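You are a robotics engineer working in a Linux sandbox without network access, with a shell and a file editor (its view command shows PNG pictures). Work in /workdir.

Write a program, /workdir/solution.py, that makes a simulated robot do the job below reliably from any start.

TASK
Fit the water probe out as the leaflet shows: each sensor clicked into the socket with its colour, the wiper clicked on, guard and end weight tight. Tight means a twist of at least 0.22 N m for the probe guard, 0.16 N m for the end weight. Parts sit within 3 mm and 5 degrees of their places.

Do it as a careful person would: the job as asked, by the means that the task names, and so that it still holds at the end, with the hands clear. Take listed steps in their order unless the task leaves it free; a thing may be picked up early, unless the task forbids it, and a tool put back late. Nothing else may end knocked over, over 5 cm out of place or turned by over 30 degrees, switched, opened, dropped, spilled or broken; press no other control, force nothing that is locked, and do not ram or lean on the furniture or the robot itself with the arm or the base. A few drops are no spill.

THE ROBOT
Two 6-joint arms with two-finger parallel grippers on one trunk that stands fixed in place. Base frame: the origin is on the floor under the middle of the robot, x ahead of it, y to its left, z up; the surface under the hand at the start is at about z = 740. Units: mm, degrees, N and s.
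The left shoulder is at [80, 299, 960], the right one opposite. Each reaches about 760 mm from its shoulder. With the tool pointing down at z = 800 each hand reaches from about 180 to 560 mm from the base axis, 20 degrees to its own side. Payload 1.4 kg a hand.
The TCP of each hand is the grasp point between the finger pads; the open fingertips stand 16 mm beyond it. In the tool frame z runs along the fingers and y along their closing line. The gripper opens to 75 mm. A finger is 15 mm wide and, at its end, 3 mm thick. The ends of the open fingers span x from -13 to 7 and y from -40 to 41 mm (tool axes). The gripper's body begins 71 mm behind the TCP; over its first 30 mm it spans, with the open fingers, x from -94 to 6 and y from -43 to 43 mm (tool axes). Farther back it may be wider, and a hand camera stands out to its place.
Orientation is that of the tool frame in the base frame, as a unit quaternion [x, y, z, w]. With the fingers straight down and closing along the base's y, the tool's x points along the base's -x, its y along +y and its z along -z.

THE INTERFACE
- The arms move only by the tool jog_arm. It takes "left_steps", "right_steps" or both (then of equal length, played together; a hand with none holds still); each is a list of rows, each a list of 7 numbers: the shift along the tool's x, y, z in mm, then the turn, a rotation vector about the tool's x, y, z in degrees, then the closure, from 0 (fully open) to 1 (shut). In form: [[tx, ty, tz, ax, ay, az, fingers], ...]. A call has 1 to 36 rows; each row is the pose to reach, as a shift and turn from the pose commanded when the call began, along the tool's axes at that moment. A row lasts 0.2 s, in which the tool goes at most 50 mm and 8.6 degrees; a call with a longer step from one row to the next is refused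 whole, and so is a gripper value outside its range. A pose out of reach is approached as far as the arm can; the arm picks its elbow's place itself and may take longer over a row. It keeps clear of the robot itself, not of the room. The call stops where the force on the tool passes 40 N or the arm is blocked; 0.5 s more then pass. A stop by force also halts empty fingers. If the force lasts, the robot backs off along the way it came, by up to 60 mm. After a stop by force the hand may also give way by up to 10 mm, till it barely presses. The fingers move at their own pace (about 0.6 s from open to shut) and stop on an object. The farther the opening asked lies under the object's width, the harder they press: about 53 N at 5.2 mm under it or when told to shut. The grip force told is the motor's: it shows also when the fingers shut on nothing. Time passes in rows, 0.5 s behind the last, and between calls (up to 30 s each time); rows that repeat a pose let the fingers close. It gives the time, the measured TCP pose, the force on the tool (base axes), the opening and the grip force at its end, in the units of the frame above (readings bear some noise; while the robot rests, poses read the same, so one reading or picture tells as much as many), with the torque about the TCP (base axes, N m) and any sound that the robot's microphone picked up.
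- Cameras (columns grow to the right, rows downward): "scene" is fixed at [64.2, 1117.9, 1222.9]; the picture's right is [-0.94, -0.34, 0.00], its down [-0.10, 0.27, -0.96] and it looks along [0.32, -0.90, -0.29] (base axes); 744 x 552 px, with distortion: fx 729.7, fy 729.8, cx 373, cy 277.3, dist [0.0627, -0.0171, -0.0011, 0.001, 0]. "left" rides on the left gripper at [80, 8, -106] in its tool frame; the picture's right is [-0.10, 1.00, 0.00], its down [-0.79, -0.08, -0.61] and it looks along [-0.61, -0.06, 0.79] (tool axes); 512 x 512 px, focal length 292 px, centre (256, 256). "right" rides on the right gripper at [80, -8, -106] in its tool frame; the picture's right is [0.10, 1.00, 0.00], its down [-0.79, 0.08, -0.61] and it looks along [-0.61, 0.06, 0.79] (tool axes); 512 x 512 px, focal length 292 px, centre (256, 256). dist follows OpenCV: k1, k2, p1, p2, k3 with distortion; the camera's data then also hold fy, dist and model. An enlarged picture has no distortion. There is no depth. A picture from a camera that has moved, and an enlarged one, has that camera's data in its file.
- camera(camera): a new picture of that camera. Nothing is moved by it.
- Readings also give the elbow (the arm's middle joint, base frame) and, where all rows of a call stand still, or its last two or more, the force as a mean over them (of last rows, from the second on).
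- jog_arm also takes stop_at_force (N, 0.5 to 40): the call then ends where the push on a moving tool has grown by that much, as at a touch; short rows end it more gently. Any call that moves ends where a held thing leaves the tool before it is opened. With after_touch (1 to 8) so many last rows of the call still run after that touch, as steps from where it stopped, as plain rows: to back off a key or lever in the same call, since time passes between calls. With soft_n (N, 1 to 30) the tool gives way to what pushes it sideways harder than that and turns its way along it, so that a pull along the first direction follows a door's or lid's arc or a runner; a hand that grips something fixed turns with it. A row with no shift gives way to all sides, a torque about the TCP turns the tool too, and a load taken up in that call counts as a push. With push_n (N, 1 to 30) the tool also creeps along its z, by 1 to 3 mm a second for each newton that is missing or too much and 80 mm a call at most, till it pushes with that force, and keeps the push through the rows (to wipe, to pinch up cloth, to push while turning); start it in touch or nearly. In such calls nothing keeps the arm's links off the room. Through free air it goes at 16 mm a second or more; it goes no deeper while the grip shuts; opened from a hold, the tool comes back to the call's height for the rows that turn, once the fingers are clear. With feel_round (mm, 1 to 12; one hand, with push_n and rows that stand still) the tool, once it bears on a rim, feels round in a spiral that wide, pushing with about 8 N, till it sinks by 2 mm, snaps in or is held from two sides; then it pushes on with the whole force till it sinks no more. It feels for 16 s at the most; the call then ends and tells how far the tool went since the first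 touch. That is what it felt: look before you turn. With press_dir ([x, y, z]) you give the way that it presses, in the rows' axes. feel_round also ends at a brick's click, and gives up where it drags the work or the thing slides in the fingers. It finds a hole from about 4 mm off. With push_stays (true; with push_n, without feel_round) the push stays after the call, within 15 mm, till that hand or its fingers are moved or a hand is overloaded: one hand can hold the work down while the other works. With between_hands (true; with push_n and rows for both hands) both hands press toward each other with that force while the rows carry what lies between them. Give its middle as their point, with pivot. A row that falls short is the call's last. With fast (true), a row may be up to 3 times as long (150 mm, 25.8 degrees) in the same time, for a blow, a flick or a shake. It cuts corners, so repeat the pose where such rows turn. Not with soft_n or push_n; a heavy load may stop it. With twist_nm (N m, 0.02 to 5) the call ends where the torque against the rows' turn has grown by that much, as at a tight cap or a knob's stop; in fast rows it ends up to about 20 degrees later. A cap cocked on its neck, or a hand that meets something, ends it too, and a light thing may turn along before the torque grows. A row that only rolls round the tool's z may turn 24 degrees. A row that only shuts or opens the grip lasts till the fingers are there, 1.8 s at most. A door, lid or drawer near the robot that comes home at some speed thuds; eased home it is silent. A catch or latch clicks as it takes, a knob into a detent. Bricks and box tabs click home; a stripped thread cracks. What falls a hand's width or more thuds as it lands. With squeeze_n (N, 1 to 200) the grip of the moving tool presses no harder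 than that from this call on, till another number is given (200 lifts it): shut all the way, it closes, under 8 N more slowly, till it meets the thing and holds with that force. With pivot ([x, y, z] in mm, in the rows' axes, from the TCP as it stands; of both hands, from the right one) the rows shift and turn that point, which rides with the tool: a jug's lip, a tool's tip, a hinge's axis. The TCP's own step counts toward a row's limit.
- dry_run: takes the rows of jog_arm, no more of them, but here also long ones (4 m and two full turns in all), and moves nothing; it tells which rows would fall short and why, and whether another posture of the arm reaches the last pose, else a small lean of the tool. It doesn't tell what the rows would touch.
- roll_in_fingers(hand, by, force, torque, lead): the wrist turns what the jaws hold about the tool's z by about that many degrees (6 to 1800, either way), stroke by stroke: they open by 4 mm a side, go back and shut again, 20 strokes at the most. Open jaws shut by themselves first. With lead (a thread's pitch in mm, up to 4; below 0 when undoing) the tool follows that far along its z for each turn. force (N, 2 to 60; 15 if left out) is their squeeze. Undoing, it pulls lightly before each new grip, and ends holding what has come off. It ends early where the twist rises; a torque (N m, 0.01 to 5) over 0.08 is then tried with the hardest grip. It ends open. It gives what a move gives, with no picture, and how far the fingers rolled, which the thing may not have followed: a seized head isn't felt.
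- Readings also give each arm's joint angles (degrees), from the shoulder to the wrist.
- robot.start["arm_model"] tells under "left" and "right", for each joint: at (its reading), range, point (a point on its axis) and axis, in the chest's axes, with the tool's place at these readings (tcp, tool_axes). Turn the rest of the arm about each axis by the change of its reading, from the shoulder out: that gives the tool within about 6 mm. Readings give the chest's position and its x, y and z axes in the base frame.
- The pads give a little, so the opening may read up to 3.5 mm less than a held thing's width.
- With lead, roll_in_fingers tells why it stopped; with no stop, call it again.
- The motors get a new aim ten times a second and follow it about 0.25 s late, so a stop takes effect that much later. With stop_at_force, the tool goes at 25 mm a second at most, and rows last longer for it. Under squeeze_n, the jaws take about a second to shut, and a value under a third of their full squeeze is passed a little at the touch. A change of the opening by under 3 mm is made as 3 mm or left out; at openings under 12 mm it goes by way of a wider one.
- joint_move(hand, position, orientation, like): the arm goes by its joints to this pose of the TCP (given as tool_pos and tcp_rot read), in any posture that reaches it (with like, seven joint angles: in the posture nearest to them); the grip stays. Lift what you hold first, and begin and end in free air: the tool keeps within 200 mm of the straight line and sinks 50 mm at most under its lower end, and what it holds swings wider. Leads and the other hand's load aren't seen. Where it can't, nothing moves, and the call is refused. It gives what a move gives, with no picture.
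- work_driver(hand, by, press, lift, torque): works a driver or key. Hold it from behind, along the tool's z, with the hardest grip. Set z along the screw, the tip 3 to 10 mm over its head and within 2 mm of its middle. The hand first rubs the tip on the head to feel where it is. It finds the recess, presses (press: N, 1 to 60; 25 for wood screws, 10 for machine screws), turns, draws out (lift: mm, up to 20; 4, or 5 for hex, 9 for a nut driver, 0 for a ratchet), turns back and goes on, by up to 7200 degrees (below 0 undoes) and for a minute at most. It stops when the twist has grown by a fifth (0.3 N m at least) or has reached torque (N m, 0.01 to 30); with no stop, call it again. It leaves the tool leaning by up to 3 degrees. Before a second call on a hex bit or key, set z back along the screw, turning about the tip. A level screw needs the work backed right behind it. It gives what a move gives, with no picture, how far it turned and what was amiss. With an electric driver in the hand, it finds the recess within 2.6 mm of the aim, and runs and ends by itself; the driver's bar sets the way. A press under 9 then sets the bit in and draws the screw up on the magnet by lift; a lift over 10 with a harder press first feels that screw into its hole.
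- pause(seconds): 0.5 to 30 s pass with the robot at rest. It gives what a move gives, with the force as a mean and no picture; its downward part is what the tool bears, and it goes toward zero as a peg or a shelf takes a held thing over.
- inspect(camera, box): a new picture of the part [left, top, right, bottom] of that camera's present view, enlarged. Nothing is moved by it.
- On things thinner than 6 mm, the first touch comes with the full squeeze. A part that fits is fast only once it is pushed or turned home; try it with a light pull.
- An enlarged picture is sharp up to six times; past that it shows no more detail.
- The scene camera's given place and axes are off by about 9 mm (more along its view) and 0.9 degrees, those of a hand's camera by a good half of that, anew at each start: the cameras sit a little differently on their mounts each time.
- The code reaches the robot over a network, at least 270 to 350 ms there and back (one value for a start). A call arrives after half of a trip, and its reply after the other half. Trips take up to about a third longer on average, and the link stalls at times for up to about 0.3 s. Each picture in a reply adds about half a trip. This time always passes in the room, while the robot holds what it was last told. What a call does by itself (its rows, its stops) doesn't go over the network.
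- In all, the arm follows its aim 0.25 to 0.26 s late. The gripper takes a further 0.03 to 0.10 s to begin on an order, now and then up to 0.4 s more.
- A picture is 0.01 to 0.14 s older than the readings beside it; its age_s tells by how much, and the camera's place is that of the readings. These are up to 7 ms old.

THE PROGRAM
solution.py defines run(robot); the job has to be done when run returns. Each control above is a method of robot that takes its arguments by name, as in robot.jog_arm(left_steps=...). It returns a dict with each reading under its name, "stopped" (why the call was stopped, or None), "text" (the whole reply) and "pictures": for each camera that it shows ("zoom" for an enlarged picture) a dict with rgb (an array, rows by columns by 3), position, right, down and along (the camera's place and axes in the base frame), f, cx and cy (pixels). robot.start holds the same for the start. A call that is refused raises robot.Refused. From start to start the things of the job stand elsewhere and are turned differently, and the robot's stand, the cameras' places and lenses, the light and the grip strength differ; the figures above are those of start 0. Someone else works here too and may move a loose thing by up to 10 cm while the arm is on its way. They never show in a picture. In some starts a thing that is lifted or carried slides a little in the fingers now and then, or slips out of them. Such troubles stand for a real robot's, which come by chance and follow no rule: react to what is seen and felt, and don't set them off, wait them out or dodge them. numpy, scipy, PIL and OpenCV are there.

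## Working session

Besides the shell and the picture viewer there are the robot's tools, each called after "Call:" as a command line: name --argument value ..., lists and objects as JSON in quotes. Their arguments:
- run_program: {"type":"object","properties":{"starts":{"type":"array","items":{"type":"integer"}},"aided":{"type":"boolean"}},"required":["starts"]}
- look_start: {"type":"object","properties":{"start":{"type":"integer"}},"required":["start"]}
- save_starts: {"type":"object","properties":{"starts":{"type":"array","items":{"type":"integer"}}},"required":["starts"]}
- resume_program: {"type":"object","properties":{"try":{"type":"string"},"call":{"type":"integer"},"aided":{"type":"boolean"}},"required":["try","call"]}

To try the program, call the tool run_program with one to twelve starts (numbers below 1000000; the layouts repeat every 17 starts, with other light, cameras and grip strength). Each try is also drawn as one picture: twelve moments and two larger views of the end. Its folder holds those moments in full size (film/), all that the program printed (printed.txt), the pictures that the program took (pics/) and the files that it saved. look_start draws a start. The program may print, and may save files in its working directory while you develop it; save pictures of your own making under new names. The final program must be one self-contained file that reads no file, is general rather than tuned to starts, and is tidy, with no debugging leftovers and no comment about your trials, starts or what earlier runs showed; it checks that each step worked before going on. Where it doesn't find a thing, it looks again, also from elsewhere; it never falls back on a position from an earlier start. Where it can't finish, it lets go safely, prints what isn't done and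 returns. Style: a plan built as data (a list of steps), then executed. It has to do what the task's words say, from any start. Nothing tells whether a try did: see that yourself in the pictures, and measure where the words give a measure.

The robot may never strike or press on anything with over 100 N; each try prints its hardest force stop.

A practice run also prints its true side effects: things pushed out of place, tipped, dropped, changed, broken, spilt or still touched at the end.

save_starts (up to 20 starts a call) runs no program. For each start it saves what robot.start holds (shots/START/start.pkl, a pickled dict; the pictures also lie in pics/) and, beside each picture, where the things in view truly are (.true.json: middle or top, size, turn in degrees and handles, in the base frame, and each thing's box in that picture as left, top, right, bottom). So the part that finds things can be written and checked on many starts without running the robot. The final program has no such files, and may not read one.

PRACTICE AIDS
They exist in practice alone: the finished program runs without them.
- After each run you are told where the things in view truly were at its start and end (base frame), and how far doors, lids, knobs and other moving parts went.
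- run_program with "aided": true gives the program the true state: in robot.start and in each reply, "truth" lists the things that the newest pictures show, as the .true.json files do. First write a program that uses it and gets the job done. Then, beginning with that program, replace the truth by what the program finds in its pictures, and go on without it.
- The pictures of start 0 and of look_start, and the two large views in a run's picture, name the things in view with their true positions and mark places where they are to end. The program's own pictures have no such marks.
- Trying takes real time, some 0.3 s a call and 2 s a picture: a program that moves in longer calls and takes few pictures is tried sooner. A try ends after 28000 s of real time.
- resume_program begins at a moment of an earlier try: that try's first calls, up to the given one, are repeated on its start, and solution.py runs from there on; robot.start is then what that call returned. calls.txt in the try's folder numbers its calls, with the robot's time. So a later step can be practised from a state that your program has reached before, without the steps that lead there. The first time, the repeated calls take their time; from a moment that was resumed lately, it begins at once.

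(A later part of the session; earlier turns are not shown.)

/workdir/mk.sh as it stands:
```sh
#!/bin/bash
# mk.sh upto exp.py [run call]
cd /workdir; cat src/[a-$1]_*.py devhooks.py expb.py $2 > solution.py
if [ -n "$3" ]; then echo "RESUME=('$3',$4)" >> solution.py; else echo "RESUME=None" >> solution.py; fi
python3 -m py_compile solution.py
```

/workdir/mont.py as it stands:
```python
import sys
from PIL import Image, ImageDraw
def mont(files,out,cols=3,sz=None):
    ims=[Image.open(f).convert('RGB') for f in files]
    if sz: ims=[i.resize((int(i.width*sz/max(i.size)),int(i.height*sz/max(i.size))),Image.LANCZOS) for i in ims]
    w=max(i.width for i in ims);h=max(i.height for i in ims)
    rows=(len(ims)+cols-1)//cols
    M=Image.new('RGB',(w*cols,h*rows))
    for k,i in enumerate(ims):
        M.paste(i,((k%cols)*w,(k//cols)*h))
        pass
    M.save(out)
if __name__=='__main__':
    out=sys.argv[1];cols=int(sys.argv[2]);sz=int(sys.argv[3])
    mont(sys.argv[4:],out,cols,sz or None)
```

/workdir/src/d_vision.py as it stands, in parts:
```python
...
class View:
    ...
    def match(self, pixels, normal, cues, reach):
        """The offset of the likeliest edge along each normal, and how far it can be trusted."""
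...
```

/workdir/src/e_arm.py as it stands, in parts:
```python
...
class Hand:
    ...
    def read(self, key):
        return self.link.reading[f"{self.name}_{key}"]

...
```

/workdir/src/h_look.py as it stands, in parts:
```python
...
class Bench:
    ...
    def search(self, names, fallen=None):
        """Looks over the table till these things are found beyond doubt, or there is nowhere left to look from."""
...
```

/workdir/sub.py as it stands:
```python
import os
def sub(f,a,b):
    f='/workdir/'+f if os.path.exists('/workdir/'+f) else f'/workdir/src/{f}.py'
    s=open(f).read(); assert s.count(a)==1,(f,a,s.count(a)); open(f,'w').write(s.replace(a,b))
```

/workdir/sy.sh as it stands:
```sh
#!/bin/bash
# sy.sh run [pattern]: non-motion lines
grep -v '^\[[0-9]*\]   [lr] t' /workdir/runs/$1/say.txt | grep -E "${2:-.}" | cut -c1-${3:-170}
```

```bash
cd /workdir && cat src/e_arm.py src/g_kit.py | grep -v "# DEV"
```

```text
# ------------------------------------------------------------------ arms

UPPER_ARM, FOREARM, WRIST_LINK = 264.0, 252.2, 74.0
WRIST_IN_TOOL = vec(-44, 0, -166)
STIFFNESS = vec(6, 6.9, 6, 0.35, 0.25, 0.16)
OFFSET_SPREAD = vec(0.3, 0.8, 1, 2.5, 2.5, 2.5, 10, 10)


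def arm_base(side):
    return vec(60, 300 * side, 960)


def arm_posture(side, tools, offsets=np.zeros(6)):
    """For each tool pose, how many degrees the joints keep from their limits (below 0: out of reach),
    and the places of shoulder, elbow, wrist pitch joint and wrist."""
    def dot(a, b):
        return (a * b).sum(1)

    tools = np.reshape(tools, (-1, 4, 4))
    wrist, fingers = tools[:, :3, :3] @ WRIST_IN_TOOL + tools[:, :3, 3], tools[:, :3, 2]
    out = (wrist - arm_base(side)) * (1, 1, 0)
    out /= np.linalg.norm(out, axis=1, keepdims=True)
    across = np.cross(UP, out)
    yaw = np.arcsin(dot(fingers, across).clip(-0.9999, 0.9999))
    link = (fingers - np.sin(yaw)[:, None] * across) / np.cos(yaw)[:, None]
    level_x = np.cross(across, link)
    roll = np.arctan2(dot(np.cross(level_x, tools[:, :3, 0]), fingers), dot(level_x, tools[:, :3, 0]))
    shoulder, joint = arm_base(side) + 20 * out, wrist - WRIST_LINK * link
    span, rise = dot(joint - shoulder, out), (joint - shoulder)[:, 2]
    cosine = (span ** 2 + rise ** 2 - UPPER_ARM ** 2 - FOREARM ** 2) / (2 * UPPER_ARM * FOREARM)
    bend = np.arccos(cosine.clip(-1, 1))
    lean = np.arctan2(span, rise) - np.arctan2(FOREARM * np.sin(bend), UPPER_ARM + FOREARM * np.cos(bend))
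    elbow = shoulder + UPPER_ARM * (out * np.sin(lean)[:, None] + UP * np.cos(lean)[:, None])
    pitch = np.arctan2(dot(link, out), link[:, 2]) - lean - bend
    azimuth, lean, bend, pitch, yaw, roll = np.degrees([np.arctan2(out[:, 1], out[:, 0]), lean, bend, pitch, yaw, roll])
    spare = np.array([120 - abs(azimuth), lean + 45, np.minimum(bend - 12, 157 - bend),
                      88 - abs(wrap(pitch - 13.76)), 80 - abs(yaw), 118 - abs(roll)]) - abs(offsets[:6, None])
    return np.minimum(spare.min(0), 1000 * (1 - cosine) - 12), (shoulder, elbow, joint, wrist)


def joint_lines(side, tool):
    """A point on each joint's axis, and the axes, from the shoulder out."""
    shoulder, elbow, joint, wrist = (place[0] for place in arm_posture(side, tool)[1])
    across = unit(np.cross(UP, shoulder - arm_base(side)))
    return (np.array([arm_base(side), shoulder, elbow, joint, wrist, wrist]),
            np.array([UP, across, across, across, np.cross(unit(wrist - joint), across), tool[:3, 2]]))


def jacobian(side, tool, point):
    """How a point that rides with the tool shifts (mm) and turns (degrees) for a degree of each joint."""
    places, axes = joint_lines(side, tool)
    return np.hstack([np.radians(np.cross(axes, point - places)), axes]).T


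def give(side, tool, force):
    """How the command has to lead the tool (shift and turn) for the soft joints to push with this force."""
    moves = jacobian(side, tool, tool[:3, 3])
    return moves @ (np.degrees(moves[:3].T @ force) / 1000 / STIFFNESS)


class Trouble(Exception):
    """A step did not work out."""


class Hand:
    """One arm with its gripper and camera. offsets are what the joints and the base's x and y truly have more
    than they read; mount corrects the camera's place on the fingers; aim is the commanded pose; load names what the
    fingers hold, origin is where it stood, held its pose in the tool frame, taken what that was at first, and width
    the opening that it left them."""

    def __init__(self, link, name):
        self.link, self.name, self.side = link, name, 1 if name == "left" else -1
        self.closure, self.mount, self.offsets = 0.0, np.eye(4), np.zeros(8)
        self.aim, self.sightings = self.tool, []
        self.load, self.grip, self.width = None, None, 0
        self.origin = self.held = self.taken = None

    def read(self, key):
        return self.link.reading[f"{self.name}_{key}"]

    @property
    def tool_as_read(self):
        return pose(self.read("tool_pos"), Rotation.from_quat(self.read("tcp_rot")).as_matrix())

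    @property
    def tool(self):
        return self.truly(self.tool_as_read)

    def truly(self, tool):
        for place, axis, offset in reversed([*zip(*joint_lines(self.side, tool), self.offsets)]):
            tool = turned(tool, offset * axis, place)
        return shifted(tool, (*self.offsets[6:], 0))

    def as_read(self, tool):
        read = tool
        for _ in range(3):
            read = read @ inv(self.truly(read)) @ tool
        return read

    @property
    def gap(self):
        return self.read("finger_gap")

    @property
    def force(self):
        return vec(*self.read("wrist_force"))

    @property
    def load_pose(self):
        return self.tool @ self.held

    def height_over(self, seat):
        return (inv(seat) @ self.load_pose)[2, 3]

    def off(self, seat):
        """How far the load is beside its seat's axis, at its foot or its middle, and how far above the seat."""
        foot, middle = apply(inv(seat) @ self.load_pose, [(0, 0, 0), KINDS[self.load].middle * UP])
        return max(norm(foot[:2]), norm(middle[:2]) - 2), foot[2]

    def twist_about(self, point):
        """The torque (N m) on the tool about the vertical through the point."""
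        return self.read("wrist_torque")[2] + np.cross(self.tool[:3, 3] - point, self.force)[2] / 1000

    def send(self, path, **options):
        """One call through these commanded poses. Returns why it ended short, or None."""
        back = inv(self.as_read(self.aim))
        steps = [back @ self.as_read(goal) for goal in path]
        rows = [[float(x) for x in (*step[:3, 3], *rotvec_of(step), self.closure)] for step in steps]
        reply = self.link.call("jog_arm", **{f"{self.name}_steps": rows}, **options)
        stopped = reply["stopped"] or ("out of reach" if "out of reach" in reply["text"] else None)
        self.aim = self.tool if stopped else path[-1]
        if self.load and self.gap < 0.6 * self.width:
            name, self.load = self.load, None
            raise Trouble(f"the {name} slipped out of the fingers")
        return stopped

    def move(self, *goals, stride=30, turn=7, rest=0, **options):
        """Takes the command through these poses."""
        path = [step for a, b in zip((self.aim, *goals), goals) for step in line_of(a, b, stride, turn)]
        path += path[-1:] * rest
        for first in range(0, len(path), 36):
            stopped = self.send(path[first:first + 36], **options)
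            if stopped:
                return stopped
        return None

    def go(self, *goals, **options):
        """Takes the unloaded tool through these poses, making up for how it trails the command."""
        self.aim = self.tool
        return self.move(*goals, **options)

    def wait_for_rest(self):
        """Waits till the arm has stopped swinging, as it does for a while when it is stretched far out."""
        for _ in range(6):
            before = self.tool
            self.link.call("pause", seconds=0.5)
            if norm((self.tool - before)[:3, 3]) < 0.3:
                return

    def ease_off(self):
        """Takes the command back to the tool, which then barely presses."""
        self.move(shifted(self.tool, -1.5 * UP), stride=10)

    def set_gap(self, gap, **options):
        self.closure = float(np.clip(1 - gap / 75, 0, 1))
        return self.move(self.aim, rest=1, **options)

    def view(self, around, border=8):
        """A picture from this hand, enlarged to the given points."""
        return self.placed(self.link.zoom(self.name, self.lens(), around, border))

    def wide_view(self):
        """The half of the picture that the fingers leave free, at twice the detail."""
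        width, height = (int(x) for x in self.lens().size)
        halves = [self.link.call("inspect", camera=self.name, box=[left, 0, left + width // 2, height // 2])
                  ["pictures"]["zoom"] for left in (0, width // 2)]
        left, right = (half["rgb"].astype(float) for half in halves)
        gain = np.median((left[:, -2:] + 1) / (right[:, :2] + 1), axis=(0, 1))
        return self.placed(View({**halves[0], "rgb": np.hstack([left, right * gain]).clip(0, 255)}))

    def placed(self, view):
        lens = self.lens()
        view.pose, view.blockers = lens.pose, lens.blockers
        return view

    def lens(self, tool=None):
        """The start picture's camera, put where the camera is now or would be at this tool pose."""
        view, tool = copy.copy(self.link.first_views[self.name]), self.tool if tool is None else tool
        view.pose = tool @ self.mount @ self.link.first_mounts[self.name]
        view.blockers = [Body(finger_shape(round(self.gap)), tool)]
        return view

    def measure_mount(self):
        """Corrects the camera's place by where it sees the fingers. Returns the agreement."""
        view = self.view(apply(self.tool, [(0, y, z) for y in (-48, 48) for z in (-35, 25)]))
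        view.blockers = []
        fingers = Body(finger_shape(self.gap), self.tool, slack(8, 0.3))
        score = settle(view, fingers, 16, depths=(-18, -12, -6, 0, 6, 12, 18))
        if score > 0.6:
            self.mount = inv(fingers.pose) @ self.tool @ self.mount
        return score


class Link:
    """The robot's interface, with its latest readings."""

    def __init__(self, robot):
        self.robot, self.reading, self.sounds = robot, robot.start, ""
        self.first_views = {name: View(picture) for name, picture in robot.start["pictures"].items()}
        self.hands = [Hand(self, name) for name in ("left", "right")]
        self.first_mounts = {hand.name: inv(hand.tool) @ self.first_views[hand.name].pose for hand in self.hands}

    def call(self, control, **arguments):
        reply = getattr(self.robot, control)(**arguments)
        if "left_tool_pos" in reply:
            self.reading = reply
            self.sounds += str(reply.get("heard", ""))
        return reply

    def heard_click(self):
        """Whether a catch was heard to take, and not to pop open since."""
        return any(sound in self.sounds.rpartition("pop")[2] for sound in ("snap", "click"))

    def heard_pop(self):
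        return "pop" in self.sounds and not self.heard_click()

    def reconcile(self, hand, seen):
        """Takes one more sighting of the fixed, upright probe and finds the joint offsets that make all
        sightings agree. Returns the probe's pose."""
        hand.sightings.append((hand.tool_as_read, inv(hand.tool) @ seen))
        probe = upright((*seen[:2, 3], TABLE + PROBE_HEIGHT), azimuth_of(seen[:3, 0]))
        for _ in range(3):
            rows, errors = [], []
            for k, one in enumerate(self.hands):
                for read, relative in one.sightings:
                    at, row = one.truly(read) @ relative, np.zeros((6, 19))
                    row[:, 8 * k:8 * k + 8] = np.hstack([jacobian(one.side, one.truly(read), at[:3, 3]), np.eye(6, 2)])
                    row[[0, 1, 5], [16, 17, 18]] = -1
                    weight = np.repeat([1, 4], 3) / (0.5 + norm(relative[:3, 3]) / 200)
                    rows.append(weight[:, None] * row)
                    errors.append(weight * np.r_[at[:3, 3] - probe[:3, 3], rotvec_of(at @ inv(probe))])
                rows.append(np.eye(19)[8 * k:8 * k + 8] / OFFSET_SPREAD[:, None])
                errors.append(one.offsets / OFFSET_SPREAD)
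            change = np.linalg.lstsq(np.vstack(rows), -np.concatenate(errors), rcond=None)[0]
            probe = nudged(probe, vec(change[16], change[17], 0, 0, 0, change[18]))
            for k, one in enumerate(self.hands):
                one.offsets = one.offsets + change[8 * k:8 * k + 8]
        for one in self.hands:
            one.aim = one.tool
        return probe

    def zoom(self, camera, lens, around, border):
        pixels = lens.project(around).reshape(-1, 2)
        low, high = (np.clip(end, 0, lens.size) for end in (pixels.min(0) - border, pixels.max(0) + border))
        half = lens.size / 2 * np.clip(((high - low) / lens.size).max(), 1 / 6, 1)
        middle = np.clip((low + high) / 2, half, lens.size - half)
        window = [int(round(x)) for x in (*(middle - half), *(middle + half))]
        return View(self.call("inspect", camera=camera, box=window)["pictures"]["zoom"])



# ------------------------------------------------------------------ the things and how they are handled

LEAFLET, HOLDER, PROBE = "leaflet", "sensor holder", "probe"
RING, SHAFT, BRUSH, GUARD, WEIGHT = "bumper ring", "wiper shaft", "wiper brush", "probe guard", "end weight"
SENSORS = [f"{colour} sensor" for colour in COLOURS]
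RODS = [*SENSORS, SHAFT]
PARTS = [RING, *RODS, BRUSH, GUARD, WEIGHT]
LOOSE = [HOLDER, *PARTS, LEAFLET]
HOLE_DEPTH = 22


def standing(azimuths=(0,), height=0):
    return [upright(UP * (TABLE + height), azimuth) for azimuth in azimuths]


def lying(height, length, step, span=180):
    return [pointing(UP * (TABLE + height) - length / 2 * heading(azimuth), heading(azimuth))
            for azimuth in range(0, span, step)]


def upside_down(height):
    return [pose(UP * (TABLE + height), rotation(180 * EX))]


def leaning(at):
    """The poses into which a rod can lean that stands upright at this pose in a hole of the holder."""
    return [turned(at, lean * heading(azimuth), along(at, HOLE_DEPTH))
            for lean, step in ((5.5, 90), (11, 45)) for azimuth in range(0, 360, step)]


class Grip:
    """A way to hold a part: its point at this height, over the spot (x, y), lies between the pads, depth beyond
    the TCP. The fingers are raised by pitch from pointing down its axis. cost ranks the grips."""

    def __init__(self, height, pitch, opening, depth=11.5, azimuth=0, spot=(0, 0), cost=0):
        self.tool = pitched(vec(*spot, height), azimuth, pitch) @ pose((-1, 0, -depth))
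        self.opening, self.cost = opening, cost


class Kind:
    """A kind of thing. rests are its poses on the table, stowed those in the holder and spilt those after a fall;
    a search tries them every grain (mm), by the outline of its cue."""

    def __init__(self, shape, rests, grain, cue=None, stowed=(), spilt=()):
        self.shape, self.grain, self.cue = shape, grain, cue
        self.rests, self.stowed, self.spilt = rests, stowed, list(spilt)
        self.middle = (shape.skin().min(0) + shape.skin().max(0)) / 2


class Part(Kind):
    """A thing to be fitted. seat is its place on the probe. On its way down it enters something narrow at each of
    the gates, below blind it hides the probe from the camera, it is let down to rest without force, and the fingers
    leave it at let_go (all in mm above the seat).
    It can be fitted with any of its grips, and carried with those of carries too. A round part may be
    held and seated at any turn about its axis. skews are the turns in which it may come to sit askew."""

    def __init__(self, *kind, seat, gates, rest, grips, carries=(), let_go=0, blind=0, squeeze=200, is_round=True,
                 skews=()):
        super().__init__(*kind)
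        self.seat, self.gates, self.rest, self.let_go, self.blind = seat, gates, rest, let_go, blind
        self.grips, self.carries, self.squeeze, self.is_round = grips, [*grips, *carries], squeeze, is_round
        self.skews = [vec(0, 0, 0), *skews]
        self.spins = [upright((0, 0, 0), spin) for spin in (range(0, 360, 5) if is_round else [0])]


class Screw(Part):
    """A part that is screwed home with one of its wrenches (grips) till the twist (N m) is reached."""

    def __init__(self, *kind, twist, wrenches, **part):
        super().__init__(*kind, **part)
        self.twist, self.wrenches = twist, wrenches


def rod(shape, length, cue, socket, height, gates):
    """A sensor or the wiper shaft. The shallow grips take it from the table."""
    deep = [Grip(height, pitch, 25, 8, cost=abs(pitch - 48) / 3) for pitch in (48, 40, 58)]
    shallow = [Grip(height - 7, pitch, 25, depth, cost=pitch / 6) for pitch, depth in ((50, 17), (60, 15.6))]
    across = [Grip(place, way * (90 + lean), 21, 11.7 + abs(lean) / 8, cost=abs(place - length / 2) / 4)
              for place in (length / 2, 19, length - 15) for way in (-1, 1) for lean in (0, -20, 20, -40, 40)]
    spilt = [] if cue is None else lying(6, length, 10) + standing(height=-0.8)
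    return Part(shape, [], 4, cue, standing(height=4), spilt, seat=pose((*socket, -12)), gates=gates, rest=1,
                grips=deep + shallow, carries=across)


KINDS = {
    PROBE: Kind(probe_shape(False), standing(height=PROBE_HEIGHT), 8, CUES["blue"]),
    LEAFLET: Kind(leaflet_shape(), standing(range(-140, -20, 4)), 10),
    HOLDER: Kind(holder_shape(), standing(range(0, 180, 8)), 9, DARK),
    RING: Part(ring_shape(), standing(), 5, CUES["orange"], seat=pose((0, 0, -25)), gates=[25], rest=21, let_go=22,
               squeeze=25, skews=[tilt * heading(azimuth) for tilt, step in ((6.5, 45), (14, 24))
                                  for azimuth in range(0, 360, step)],
               grips=[Grip(11.9, pitch, 22, spot=(0, side * 27.6), cost=abs(pitch - 45) / 1.5)
                      for pitch in (45, 50, 54, 35) for side in (-1, 1)]),
    **{name: rod(sensor_shape(colour), 78, CUES[colour], SOCKETS[colour], 66, [12])
       for name, colour in zip(SENSORS, COLOURS)},
    SHAFT: rod(shaft_shape(), 102, None, (0, 0), 90, [78, 12]),
    BRUSH: Part(brush_shape(), [], 3, None, standing(range(0, 360, 15), 26), seat=upright((0, 0, 67.3), 180),
                gates=[7.8], rest=1, is_round=False, skews=[-8 * UP, 8 * UP],
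                grips=[Grip(23, pitch, 34, 11, azimuth, cost=10 * (azimuth != 180))
                       for pitch in (48, 58) for azimuth in (0, -14, 14, 180)]
                + [Grip(23, pitch, 46, 11, azimuth, spot=(7, 0), cost=3)
                   for pitch in (48, 58) for azimuth in (-90, 90)]),
    GUARD: Screw(guard_shape(), lying(29, 132, 12) + standing(), 8, DARK, seat=pose((0, 0, -14)), gates=[110, 80, 14],
                 rest=6, blind=40, twist=0.22, wrenches=[Grip(15, 80, 75, 4), Grip(15, 75, 75, 5, cost=2)],
                 grips=[Grip(15, pitch, 75, depth, cost=abs(pitch - 80) / 4 + depth / 2 - 2)
                        for pitch in (60, 70, 80, 90, 100) for depth in (4, 9)],
                 carries=[Grip(height, pitch, 75, depth, cost=depth / 2) for height in (13, 114) for depth in (4, 11)
                          for pitch in (-130, -110, -90, -75, -67, -58, -45, 50, 70, 90, 110, 130)]),
    WEIGHT: Screw(weight_shape(), standing(), 4, None, (), upside_down(20.9) + lying(27.85, 21, 20, 360),
                  seat=pose((0, 0, 110)), gates=[8], rest=6, twist=0.16,
                  wrenches=[Grip(19, 70, 75, 8), Grip(19, 80, 75, 8, cost=1), Grip(19, 60, 75, 9, cost=2)],
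                  grips=[Grip(17, pitch, 75, cost=abs(pitch - 47) / 3) for pitch in (47, 52, 40, 60, 70)],
                  carries=[Grip(17, pitch, 75) for pitch in (30, 15, 0)]
                  + [Grip(10, -pitch, 75) for pitch in (90, 110, 130, 136)]),
}
TAMPS = [Grip(21, pitch, 54, 16) for pitch in (35, 45, 55)]
```

```bash
cd /workdir && grep -n "DEV" src/k_fit.py | sed -n 1,40p | cut -c1-220; for r in 077_start153 077_start167 075_start129; do ./sy.sh $r 'stroke|tight|twist' 150 | tail -32; echo; done
```

```text
29:            note("probe", view, [seen, *also], hand, hand.load, round(score, 2), (seen.pose - at)[:3, 3], rotvec_of(seen.pose @ inv(at)), fitted=list(self.fitted))  # DEV
41:        say("rel", rel(hand, probe @ part.seat), true_rel(hand.load))  # DEV
56:        best = Body(part.shape, seat @ off)  # DEV
57:        note("gauge", view, [best], hand, name, round(view.agreement(best)[0], 2), (inv(seat) @ best.pose)[:3, 3], rotvec_of(inv(seat) @ best.pose), true_rel(name))  # DEV
99:            say("lowered", gate, radius, round(hand.height_over(seat), 1), hand.force, true_rel(hand.load))  # DEV
141:                say("press", force, (hand.tool - line)[:3, 3], "true", gone, hand.force, self.link.heard_click())  # DEV
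155:        say("pull", round(risen, 2), hand.force, true_rel(hand.load))  # DEV
209:            say("engagement", apply(inv(hand.held), FINGERTIP)[2])  # DEV
289:            say("twist", round(hand.twist_about(axis), 2))  # DEV
329:            say("stroke", hand.gap, round(left), round(hand.twist_about(axis), 2), bool(stopped), true_rel(name))  # DEV
[412] stroke 57.1 0 0.04 False ('T', 510, 10, 841, 66, 0)
[419] stroke 56.5 1 0.1 False ('T', 510, 10, 841, -33, 0)
[426] stroke 57.4 0 0.12 False ('T', 510, 10, 840, -132, 0)
[434] stroke 57.2 1 0.05 False ('T', 510, 10, 839, 128, 0)
[441] stroke 56.3 0 0.1 False ('T', 510, 10, 839, 29, 0)
[448] stroke 57.2 0 0.15 False ('T', 510, 10, 838, -70, 0)
[455] stroke 57.3 0 0.12 False ('T', 510, 10, 838, -170, 0)
[462] stroke 56.1 0 0.08 False ('T', 510, 10, 837, 90, 0)
[469] stroke 57.1 0 0.12 False ('T', 510, 10, 837, -9, 0)
[476] stroke 57.4 0 0.09 False ('T', 510, 10, 836, -108, 0)
[483] stroke 56.2 62 -0.7 True ('T', 510, 10, 836, -148, 0)
[484] twist 0.8
[485] twist 1.02
[486] twist 1.21
[526] stroke 55.4 0 0.18 False ('T', 510, 10, 965, -106, 0)
[533] stroke 55.1 1 0.17 False ('T', 510, 10, 965, 145, 0)
[541] stroke 54.6 1 0.22 False ('T', 510, 10, 964, 36, 0)
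[548] stroke 54.8 1 0.17 False ('T', 510, 10, 963, -73, 0)
[555] stroke 55.1 1 0.14 False ('T', 510, 10, 963, 178, 0)
[562] stroke 55.4 0 0.2 False ('T', 510, 10, 962, 68, 0)
[569] stroke 55.5 1 0.11 False ('T', 510, 10, 962, -41, 0)
[576] stroke 55.3 1 0.08 False ('T', 510, 10, 961, -150, 0)
[584] stroke 54.9 1 0.08 False ('T', 510, 10, 960, 102, 0)
[592] stroke 54.7 57 -0.12 True ('T', 510, 10, 960, 49, 0)
[593] twist 0.73
[594] twist 0.81
[595] twist 0.76

[498] stroke 57.4 0 0.1 False ('T', 424, 368, 841, 43, 0)
[505] stroke 57.1 0 0.09 False ('T', 424, 368, 841, -67, 0)
[512] stroke 56.2 0 0.1 False ('T', 424, 368, 840, -176, 0)
[519] stroke 57.4 1 0.1 False ('T', 424, 368, 839, 75, 0)
[526] stroke 56.4 0 0.13 False ('T', 424, 368, 839, -34, 0)
[534] stroke 56.9 1 0.06 False ('T', 424, 368, 838, -144, 0)
[541] stroke 57.3 0 0.12 False ('T', 424, 368, 838, 107, 0)
[548] stroke 56.7 0 0.02 False ('T', 424, 368, 837, -3, 0)
[555] stroke 56.9 1 0.14 False ('T', 424, 368, 836, -112, 0)
[562] stroke 56.5 26 -0.12 True ('T', 424, 368, 836, 171, 0)
[569] stroke 56.4 104 -0.55 True ('T', 424, 368, 836, 162, 0)
[570] twist 0.77
[571] twist 0.63
[572] twist 0.88
[704] stroke 54.9 0 0.06 False ('T', 424, 368, 965, -15, 0)
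[711] stroke 54.6 1 0.18 False ('T', 424, 368, 965, -124, 0)
[718] stroke 54.6 0 0.15 False ('T', 424, 368, 964, 126, 0)
[726] stroke 55.0 0 0.03 False ('T', 424, 368, 963, 16, 0)
[733] stroke 55.4 0 0.04 False ('T', 424, 368, 963, -94, 0)
[740] stroke 55.4 0 -0.04 False ('T', 424, 368, 962, 157, 0)
[748] stroke 55.4 0 0.11 False ('T', 424, 368, 962, 48, 0)
[755] stroke 55.0 0 0.14 False ('T', 424, 368, 961, -61, 0)
[762] stroke 54.8 1 0.12 False ('T', 424, 368, 960, -170, 0)
[770] stroke 54.9 59 -0.17 True ('T', 424, 368, 960, 140, 0)
[771] twist 0.72
[772] twist 0.61
[773] twist 0.46

[442] stroke 57.3 -2 0.14 False ('T', 424, 297, 841, 141, 0)
[449] stroke 56.2 -1 0.12 False ('T', 424, 297, 841, 60, 0)
[456] stroke 56.2 -1 0.16 False ('T', 424, 297, 841, -23, 0)
[463] stroke 57.3 -2 0.14 False ('T', 424, 297, 840, -106, 0)
[470] stroke 57.3 30 -0.07 True ('T', 424, 297, 840, -156, 0)
[478] stroke 56.2 -2 0.11 False ('T', 424, 297, 839, 123, 0)
[487] stroke 56.6 -1 0.01 False ('T', 424, 297, 839, 38, 0)
[495] stroke 57.3 -2 -0.05 False ('T', 424, 297, 838, -44, 0)
[502] stroke 57.3 -2 0.15 False ('T', 424, 297, 838, -126, 0)
[509] stroke 56.2 -1 0.11 False ('T', 424, 297, 838, 152, 0)
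[518] stroke 56.6 -1 0.13 False ('T', 424, 297, 837, 70, 0)
[527] stroke 57.3 -2 0.12 False ('T', 424, 297, 837, -12, 0)
[535] stroke 56.6 -1 0.09 False ('T', 424, 297, 836, -90, 0)
[543] stroke 56.6 42 -0.49 True ('T', 424, 297, 836, -129, 0)
[544] twist 0.84
[545] twist 1.11
[546] twist 1.18
[580] stroke 54.6 0 0.11 False ('T', 424, 297, 965, 48, 0)
[587] stroke 55.0 0 0.12 False ('T', 424, 297, 965, -62, 0)
[594] stroke 55.0 1 0.13 False ('T', 424, 297, 964, -172, 0)
[601] stroke 55.4 0 0.06 False ('T', 424, 297, 963, 79, 0)
[608] stroke 55.4 0 0.17 False ('T', 424, 297, 963, -31, 0)
[615] stroke 55.4 0 0.13 False ('T', 424, 297, 962, -140, 0)
[622] stroke 55.0 0 0.08 False ('T', 424, 297, 962, 111, 0)
[629] stroke 54.6 0 0.1 False ('T', 424, 297, 961, 2, 0)
[636] stroke 55.0 0 0.06 False ('T', 424, 297, 960, -108, 0)
[650] stroke 55.4 60 -0.15 True ('T', 424, 297, 960, -157, 0)
[651] twist 0.7
[652] twist 0.13
[653] twist 0.65
[654] twist 0.61
```

```bash
cd /workdir && python3 - <<'E'
import glob,re,numpy as np
rows=[]
for d in sorted(glob.glob('runs/07[2457]_*')):
    try: L=[l for l in open(d+'/say.txt') if re.search(r'\] (stroke|twist) ',l)]
    except: continue
    cur=[];free=[];name=None
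    out=[]
    for l in L+['[0] stroke 0 0 0 False end']:
        p=l.split()
        if p[1]=='twist': cur.append(float(p[2]))
        else:
            if cur: out.append((name,cur,free[-10:])); cur=[]
            m=re.search(r"'T', \d+, -?\d+, (\d+)",l)
            n=None if not m else ('W' if int(m.group(1))>900 else 'G')
            if n and n!=name: free=[]; name=n
            if p[5]=='False': free.append(float(p[4]))
    for n,c,f in out:
        if f: rows.append((n,round(max(c)-max(f),2),round(max(c)-np.mean(f),2),d[5:],c,round(np.mean(f),2),max(f)))
for n in 'GW':
    R=sorted(r for r in rows if r[0]==n); print(n,len(R))
    for r in R[:8]: print(r)
E
```

```text
G 52
('G', 0.43, np.float64(0.48), '077_start168', [0.43, 0.56, 0.56], np.float64(0.08), 0.13)
('G', 0.44, np.float64(0.47), '077_start163', [0.38, 0.46, 0.32, 0.22, 0.48, 0.57], np.float64(0.1), 0.13)
('G', 0.45, np.float64(0.52), '072_start113', [0.3, 0.56, 0.47, 0.58], np.float64(0.06), 0.13)
('G', 0.47, np.float64(0.54), '072_start109', [0.42, 0.61, 0.61], np.float64(0.07), 0.14)
('G', 0.48, np.float64(0.55), '075_start126', [0.43, 0.62, 0.61], np.float64(0.07), 0.14)
('G', 0.57, np.float64(0.6), '077_start163', [0.7, 0.27, 0.52, 0.54], np.float64(0.1), 0.13)
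('G', 0.57, np.float64(0.6), '077_start163', [0.7, 0.42, 0.58], np.float64(0.1), 0.13)
('G', 0.58, np.float64(0.68), '074_start133', [0.58, 0.74, 0.63], np.float64(0.06), 0.16)
W 46
('W', 0.3, np.float64(0.37), '072_start108', [0.53, 0.39, 0.53], np.float64(0.16), 0.23)
('W', 0.3, np.float64(0.38), '074_start120', [0.49, 0.45, 0.51], np.float64(0.13), 0.21)
('W', 0.32, np.float64(0.37), '075_start125', [0.45, 0.43, 0.53], np.float64(0.16), 0.21)
('W', 0.33, np.float64(0.37), '075_start128', [0.5, 0.54, 0.45], np.float64(0.17), 0.21)
('W', 0.35, np.float64(0.41), '072_start111', [0.47, 0.6, 0.46], np.float64(0.19), 0.25)
('W', 0.41, np.float64(0.48), '074_start118', [0.5, 0.54, 0.35, 0.24, 0.64], np.float64(0.16), 0.23)
('W', 0.42, np.float64(0.49), '074_start124', [0.6, 0.64, 0.57], np.float64(0.15), 0.22)
('W', 0.43, np.float64(0.47), '074_start121', [0.57, 0.65, 0.52], np.float64(0.18), 0.22)
```

```bash
cd /workdir && ./sy.sh 077_start163 'stroke|twist|gauge probe|TROUBLE' 170 | tail -62 | head -48
```

```text
[801] stroke 57.3 -2 0.12 False ('T', 424, 297, 836, 167, 0)
[806] gauge probe guard 0.83 [0.06 0.2  1.34] [0.02 0.19 0.07] ('T', 424, 297, 836, 167, 0)
[810] stroke 56.2 65 -0.73 True ('T', 424, 297, 836, 156, 0)
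[811] twist 0.56
[812] twist 0.54
[813] twist 0.75
[818] gauge probe guard 0.82 [-0.51  0.45  1.23] [-0.03 -0.16 -0.07] ('T', 424, 297, 836, 156, 0)
[822] stroke 57.3 79 -0.38 True ('T', 424, 297, 836, 159, 0)
[823] twist 0.07
[824] twist 0.64
[825] twist 0.46
[826] twist 0.22
[827] twist 0.77
[831] gauge probe guard 0.86 [-0.3   0.24  1.24] [-0. -0. -0.] ('T', 424, 297, 836, 157, 0)
[835] stroke 57.3 79 -0.53 True ('T', 424, 297, 836, 160, 0)
[836] twist 0.38
[837] twist 0.46
[838] twist 0.32
[839] twist 0.22
[840] twist 0.48
[841] twist 0.57
[846] gauge probe guard 0.85 [-0.41  0.33  1.27] [-0.03 -0.13 -0.05] ('T', 424, 297, 836, 156, 0)
[850] stroke 57.3 79 -0.19 True ('T', 424, 297, 836, 157, 0)
[851] twist 0.89
[852] twist -0.09
[853] twist 0.5
[854] twist 0.44
[859] gauge probe guard 0.89 [-0.27  0.3   1.32] [-0.1  -0.11 -0.06] ('T', 424, 297, 836, 153, 0)
[863] stroke 56.9 78 -0.54 True ('T', 424, 297, 836, 153, 0)
[864] twist 0.46
[865] twist 0.4
[866] twist 0.17
[867] twist 0.55
[868] twist -0.05
[869] twist 0.34
[870] twist 0.38
[871] twist 0.75
[875] gauge probe guard 0.85 [-0.4   0.29  1.27] [-0.08 -0.12 -0.06] ('T', 424, 297, 836, 153, 0)
[878] stroke 57.3 79 -0.38 True ('T', 424, 297, 836, 153, 0)
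[879] twist 0.7
[880] twist 0.42
[881] twist 0.58
[886] gauge probe guard 0.86 [-0.45  0.36  1.36] [-0.03 -0.27 -0.09] ('T', 424, 297, 836, 153, 0)
[889] stroke 56.9 79 -0.64 True ('T', 424, 297, 836, 153, 0)
[890] twist 0.7
[891] twist 0.27
[892] twist 0.52
[893] twist 0.54
```

```bash
cd /workdir && python3 - <<'E'
import glob,re,numpy as np,collections
home={'bumper ring':825,'probe guard':836,'end weight':960}
D=collections.defaultdict(list)
for d in sorted(glob.glob('runs/07[2457]_*')):
    try: L=open(d+'/say.txt').read().split('\n')
    except: continue
    for l in L:
        m=re.match(r"\[(\d+)\] gauge (\w+ \w+) (\S+) \[([^\]]*)\] \[([^\]]*)\] \('T', (-?\d+), (-?\d+), (\d+)",l)
        if m: D[m.group(2),int(m.group(8))].append((float(m.group(4).split()[2]),float(m.group(3)),d[5:],m.group(1)))
for k in sorted(D):
    v=np.array([x[0] for x in D[k]]); s=np.array([x[1] for x in D[k]])
    print(k,len(v),'height',np.percentile(v,[0,5,50,95,100]).round(2),'score',np.percentile(s,[0,5,50]).round(2),max(D[k])[2:])
E
```

```text
('blue sensor', 838) 47 height [-0.3  -0.18 -0.06  0.12  0.19] score [0.9  0.91 0.99] ('074_start130', '291')
('blue sensor', 839) 1 height [1.07 1.07 1.07 1.07 1.07] score [0.95 0.95 0.95] ('072_start111', '248')
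('bumper ring', 824) 2 height [3.04 3.09 3.58 4.06 4.11] score [1. 1. 1.] ('072_start112', '180')
('bumper ring', 825) 48 height [-0.31 -0.28 -0.17  0.07  3.17] score [0.97 0.98 1.  ] ('072_start116', '85')
('bumper ring', 827) 1 height [6.11 6.11 6.11 6.11 6.11] score [0.99 0.99 0.99] ('072_start111', '85')
('bumper ring', 831) 6 height [19.71 19.73 20.6  20.68 20.68] score [0.33 0.34 0.36] ('072_start117', '226')
('bumper ring', 833) 1 height [16.76 16.76 16.76 16.76 16.76] score [0.62 0.62 0.62] ('072_start117', '89')
('end weight', 960) 94 height [-0.07 -0.03  0.13  0.41  0.49] score [0.59 0.75 0.88] ('077_start155', '553')
('end weight', 961) 46 height [-0.39 -0.22  0.92  1.    1.04] score [0.77 0.82 0.91] ('075_start138', '546')
('end weight', 962) 92 height [0.07 0.31 1.58 2.2  2.36] score [0.75 0.79 0.88] ('077_start153', '566')
('end weight', 963) 92 height [2.04 2.48 2.88 3.53 3.64] score [0.72 0.77 0.85] ('075_start128', '575')
('end weight', 964) 46 height [3.5  3.53 3.94 4.15 4.22] score [0.7  0.81 0.86] ('077_start157', '764')
('end weight', 965) 92 height [3.96 4.19 4.81 5.4  5.46] score [0.74 0.79 0.88] ('077_start157', '747')
('end weight', 966) 46 height [5.61 5.63 5.86 6.05 6.15] score [0.76 0.77 0.87] ('072_start111', '598')
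('green sensor', 838) 47 height [-0.8  -0.69 -0.39 -0.22 -0.05] score [0.96 0.97 0.98] ('077_start153', '121')
('probe guard', 836) 104 height [0.17 0.35 0.69 1.29 1.36] score [0.69 0.78 0.85] ('077_start163', '797')
('probe guard', 837) 79 height [0.97 1.09 1.43 1.97 2.1 ] score [0.66 0.74 0.86] ('077_start171', '513')
('probe guard', 838) 79 height [1.49 1.94 2.47 2.92 3.03] score [0.72 0.81 0.88] ('072_start105', '488')
('probe guard', 839) 86 height [2.99 3.02 3.47 3.94 4.1 ] score [0.72 0.76 0.83] ('075_start129', '483')
('probe guard', 840) 71 height [3.89 4.08 4.46 5.   5.19] score [0.71 0.74 0.83] ('074_start121', '457')
('probe guard', 841) 82 height [4.79 4.96 5.54 5.91 6.2 ] score [0.73 0.77 0.84] ('075_start129', '446')
('probe guard', 842) 50 height [5.84 6.06 6.32 6.58 6.75] score [0.57 0.76 0.84] ('075_start129', '439')
('red sensor', 838) 47 height [-0.07 -0.03  0.19  0.47  0.66] score [0.91 0.94 0.98] ('074_start121', '245')
('wiper brush', 917) 106 height [-0.11  0.05  0.32  0.65  0.76] score [0.82 0.85 0.96] ('075_start135', '370')
('wiper shaft', 838) 47 height [-0.53 -0.13  0.31  0.59  0.73] score [0.9  0.91 0.97] ('074_start131', '276')
('yellow sensor', 743) 1 height [3.36 3.36 3.36 3.36 3.36] score [0.17 0.17 0.17] ('075_start125', '179')
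('yellow sensor', 838) 47 height [-0.55 -0.41 -0.05  0.12  0.29] score [0.9  0.93 0.97] ('074_start130', '206')
```

```bash
cd /workdir && grep -H -E "gauge (probe guard|end weight) 0\.(5|6)" runs/07[2457]_*/say.txt | cut -c1-190; grep -H "Trying again" runs/07[2-8]_*/printed.txt | sed 's/.*Trying again: //' | sort | uniq -c | sort -rn
```

```text
runs/072_start110/say.txt:[436] gauge probe guard 0.57 [0.17 0.12 5.84] [-0.02 -0.31 -0.09] ('T', 510, 10, 842, 174, 0)
runs/072_start112/say.txt:[796] gauge end weight 0.62 [-0.14  0.18  0.36] [-0.07  0.08  0.02] ('T', 424, 297, 960, -117, 0)
runs/072_start112/say.txt:[806] gauge end weight 0.67 [-0.11 -0.08  0.38] [-0.06 -0.01  0.  ] ('T', 424, 297, 960, -169, 0)
runs/072_start113/say.txt:[532] gauge probe guard 0.69 [-0.34  0.31  0.75] [-0.11 -0.06  0.02] ('T', 560, -40, 836, -99, 0)
runs/074_start122/say.txt:[572] gauge probe guard 0.66 [-0.67  0.04  1.82] [-0.01 -0.08  0.01] ('T', 510, -40, 837, 110, 0)
runs/075_start129/say.txt:[640] gauge end weight 0.59 [-0.17  0.03  0.37] [-0.03 -0.05 -0.  ] ('T', 424, 297, 960, -108, 0)
      9 the probe guard is not where it was.
      5 the probe guard slipped out of the fingers.
      5 the bumper ring is not where it was.
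      4 the end weight slipped out of the fingers.
      4 the bumper ring is nowhere to be seen.
      4 neither hand can take the probe guard.
      3 the wiper shaft slipped out of the fingers.
      3 the bumper ring slipped out of the fingers.
      2 the probe guard has slid in the fingers.
      2 the end weight is not where it was.
      2 the end weight has slid in the fingers.
      2 the blue sensor has not clicked in.
      1 the wiper brush is not where it was.
      1 the right arm is held up.
      1 the red sensor has not clicked in.
      1 the probe guard is not on the probe.
      1 the green sensor has not clicked in.
      1 the end weight is not on the probe.
      1 the bumper ring sits too deep in the fingers.
      1 the bumper ring is not on the probe.
      1 the bumper ring does not go in.
```

```bash
cd /workdir && ./sy.sh 072_start110 '.' 150 | awk -F'[][]' '$2>=430 && $2<=452'; echo;  ./sy.sh 075_start129 '.' 150 | awk -F'[][]' '$2>=630 && $2<=665'; python3 mont.py tmp/m.png 3 400 runs/072_start110/dbg/0436_gauge_guard.jpg runs/075_start129/dbg/0640_gauge_weight.jpg runs/072_start112/dbg/0796_gauge_weight.jpg
```

```text
[434] reach 0 [-0.46  0.86  1.2 ]
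[436] probe None 0.66 [ 0.07 -0.36 -2.46] [-0.1   0.31 -0.  ]
[436] gauge probe guard 0.57 [0.17 0.12 5.84] [-0.02 -0.31 -0.09] ('T', 510, 10, 842, 174, 0)
[436] TROUBLE the probe guard is not on the probe ('T', 510, 10, 842, 174, 0)
[436] CHECKPOINT 436 probe guard
[436] STEP probe guard 95 637.1
[438] probe None 0.98 [ 0.92  0.92 -1.29] [ 0.45 -0.    0.  ]
[438] gauge probe guard 0.91 [-0.35  0.64  6.15] [-0.1   0.02 -0.04] ('T', 510, 10, 842, 174, 0)
[440] reach 0 [ 0.04 -1.06  1.47]
[442] probe None 0.81 [-1.    3.82 -1.44] [ 0.02 -0.01  0.  ]
[442] gauge probe guard 0.86 [-0.54 -0.26  6.42] [ 0.11 -0.61  0.01] ('T', 510, 10, 842, 174, 0)
[443] reach 0 [ 1.1  -0.59 -0.68]
[444] reach 1 [-1.18 -0.1  -0.38]
[446] stroke 57.0 -1 0.15 False ('T', 510, 10, 841, 63, 0)
[451] probe None 0.81 [ 0.54  0.89 -1.52] [-0.08  0.08 -0.  ]
[451] gauge probe guard 0.82 [-0.18 -0.03  5.84] [-0.01 -0.46 -0.03] ('T', 510, 10, 841, 63, 0)
[452] reach 0 [0.91 0.18 0.67]

[633] probe None 0.95 [-0.28 -0.69  0.21] [-0.12 -0.05 -0.01]
[633] gauge end weight 0.77 [-0.03  0.32  0.91] [-0.06  0.03  0.01] ('T', 424, 297, 961, 2, 0)
[634] reach 0 [-0.21  0.08  0.42]
[636] stroke 55.0 0 0.06 False ('T', 424, 297, 960, -108, 0)
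[640] probe None 0.97 [-0.9  -0.9  -0.08] [-0.17  0.01 -0.01]
[640] gauge end weight 0.59 [-0.17  0.03  0.37] [-0.03 -0.05 -0.  ] ('T', 424, 297, 960, -108, 0)
[640] TROUBLE the end weight is not on the probe ('T', 424, 297, 960, -108, 0)
[640] CHECKPOINT 640 end weight
[640] STEP end weight 108 1099.3
[642] probe None 0.92 [0.53 0.15 0.77] [-0.02 -0.09 -0.  ]
[642] gauge end weight 0.95 [0.11 0.09 0.45] [ 0.14 -0.1  -0.01] ('T', 424, 297, 960, -108, 0)
[644] reach 0 [ 0.54  0.02 -0.36]
[646] probe None 0.97 [-0.59  1.12  0.01] [-0.1  -0.08 -0.01]
[646] gauge end weight 0.94 [-0.01  0.39  0.39] [-0.05 -0.01  0.01] ('T', 424, 297, 960, -108, 0)
[647] reach 0 [-0.22 -0.62  1.06]
[648] reach 1 [-0.03  0.19 -0.55]
[650] stroke 55.4 60 -0.15 True ('T', 424, 297, 960, -157, 0)
[651] twist 0.7
[652] twist 0.13
[653] twist 0.65
[654] twist 0.61
[658] probe None 0.98 [-0.58 -0.84 -0.08] [-0.27 -0.07  0.  ]
[658] gauge end weight 0.76 [-0.07 -0.15  0.13] [0.01 0.14 0.02] ('T', 424, 297, 960, -158, 0)
```

View /workdir/tmp/m.png

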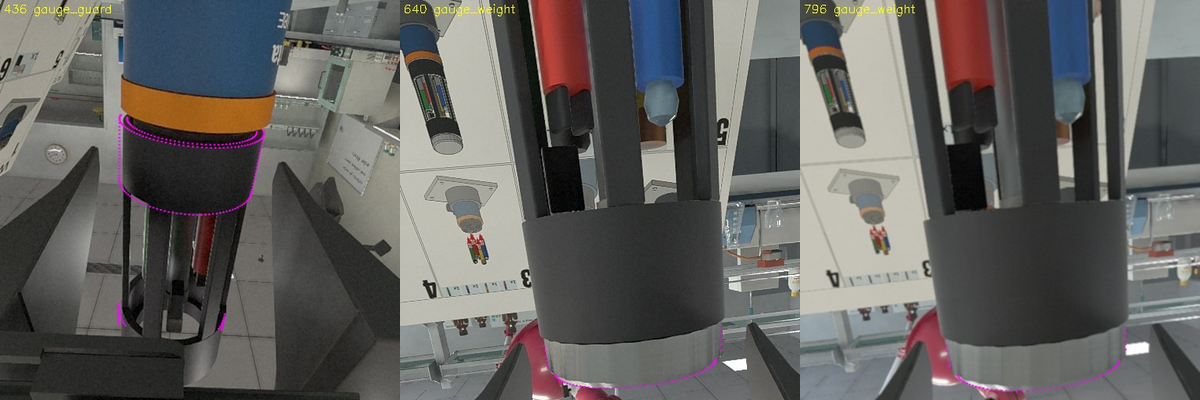

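```bash
cd /workdir && python3 - <<'E'
from sub import sub
sub('k_fit','''        """Turns the part stroke by stroke till it is down on its seat and tight."""
''','''        """Turns the part stroke by stroke till it is down on its seat and tight.
        If it is tight but seems to stand a little high, further strokes make sure that it goes no deeper."""
''')
sub('k_fit','''        twist = 0
        for _ in range(int(3''','''        twist = tight_strokes = 0
        for _ in range(int(3''')
sub('k_fit','''            if twist and height < 1.2:
''','''            tight_strokes = tight_strokes + 1 if twist else 0
            if twist and height < 0.8 + 0.4 * min(tight_strokes, 3):
''')
E
sed -n '/def screw_home/,/does not get tight/p' src/k_fit.py; ./mk.sh l exp0.py; cat exp0.py expb.py
```

```text
    def screw_home(self, name, hand):
        """Turns the part stroke by stroke till it is down on its seat and tight.
        If it is tight but seems to stand a little high, further strokes make sure that it goes no deeper."""
        part = KINDS[name]
        sweep = best_of(sweeps(self.room, self.hands, name, hand))
        if sweep is None:
            raise Trouble(f"there is no room to turn the {name}")
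        hand, axis = sweep.hand, self.seat_of(name)[:3, 3]
        hand.closure, start = 0, shifted(sweep.tool, part.rest * UP)
        self.travel(hand, backed(start, 50, 10))
        self.reach(hand, backed(start, 15, 0), tries=1)
        twist = tight_strokes = 0
        for _ in range(int(3 * 360 * part.rest / THREAD_PITCH / sweep.goal)):
            hand.wait_for_rest()
            height = self.height_of(hand, name)
            tight_strokes = tight_strokes + 1 if twist else 0
            if twist and height < 0.8 + 0.4 * min(tight_strokes, 3):
                print(f"The {name} is tight at {twist:.2f} N m.")
                return self.withdraw(hand)
            axis = self.seat_seen[:3, 3]
            start = shifted(sweep.tool, axis - self.seat_of(name)[:3, 3] + height * UP)
            self.reach(hand, start, within=1.2, tries=2)
            hand.set_gap(0, squeeze_n=150 * part.twist + 5)
            stopped = self.turn(hand, axis, sweep.goal, twist_nm=0.3)
            left = sweep.goal - wrap(azimuth_of(start[:3, 1]) - azimuth_of(hand.tool[:3, 1]))
            say("stroke", hand.gap, round(left), round(hand.twist_about(axis), 2), bool(stopped), true_rel(name))  # DEV
            twist = self.tighten(hand, axis, part.twist) if stopped and left > 30 else 0
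            hand.set_gap(75)
            back = wrap(azimuth_of(start[:3, 1]) - azimuth_of(hand.tool[:3, 1]))
            way_back = [turned(start, -turn * UP, axis) for turn in np.linspace(back, 0, 2 + int(back / 6))]
            hand.move(*way_back, turn=7.1, rest=1)
        raise Trouble(f"the {name} does not get tight")

def begin(robot,run,n,cls):
    B=restore(robot,run,n); B.__class__=cls; B.__dict__.setdefault("failed",[])
    for k,b in B.things.items():
        if k in KINDS and k!=PROBE: b.shape=KINDS[k].shape
    for h in B.hands:
        if h.load: h.grip=min(KINDS[h.load].carries,key=lambda g:norm(g.tool-h.grip.tool))
    return B
RUN={0:'013_start17',3:'013_start20',**{k:f'013_start{k}' for k in (1,2,4,5,6,7,8)},**{k:f'014_start{k}' for k in range(9,17)}}
def layout_truth(robot):
    T0={t['name']:t for t in robot.start['truth']}
    for k,r in RUN.items():
        T=pickle.load(open(f'/workdir/runs/{r}/log.pkl','rb'))[-1]['T']
        if all(norm(vec(*T[n]['centre'])-T0[n]['centre'])<4 for n in T0 if n in T): say('layout',k); return T
```

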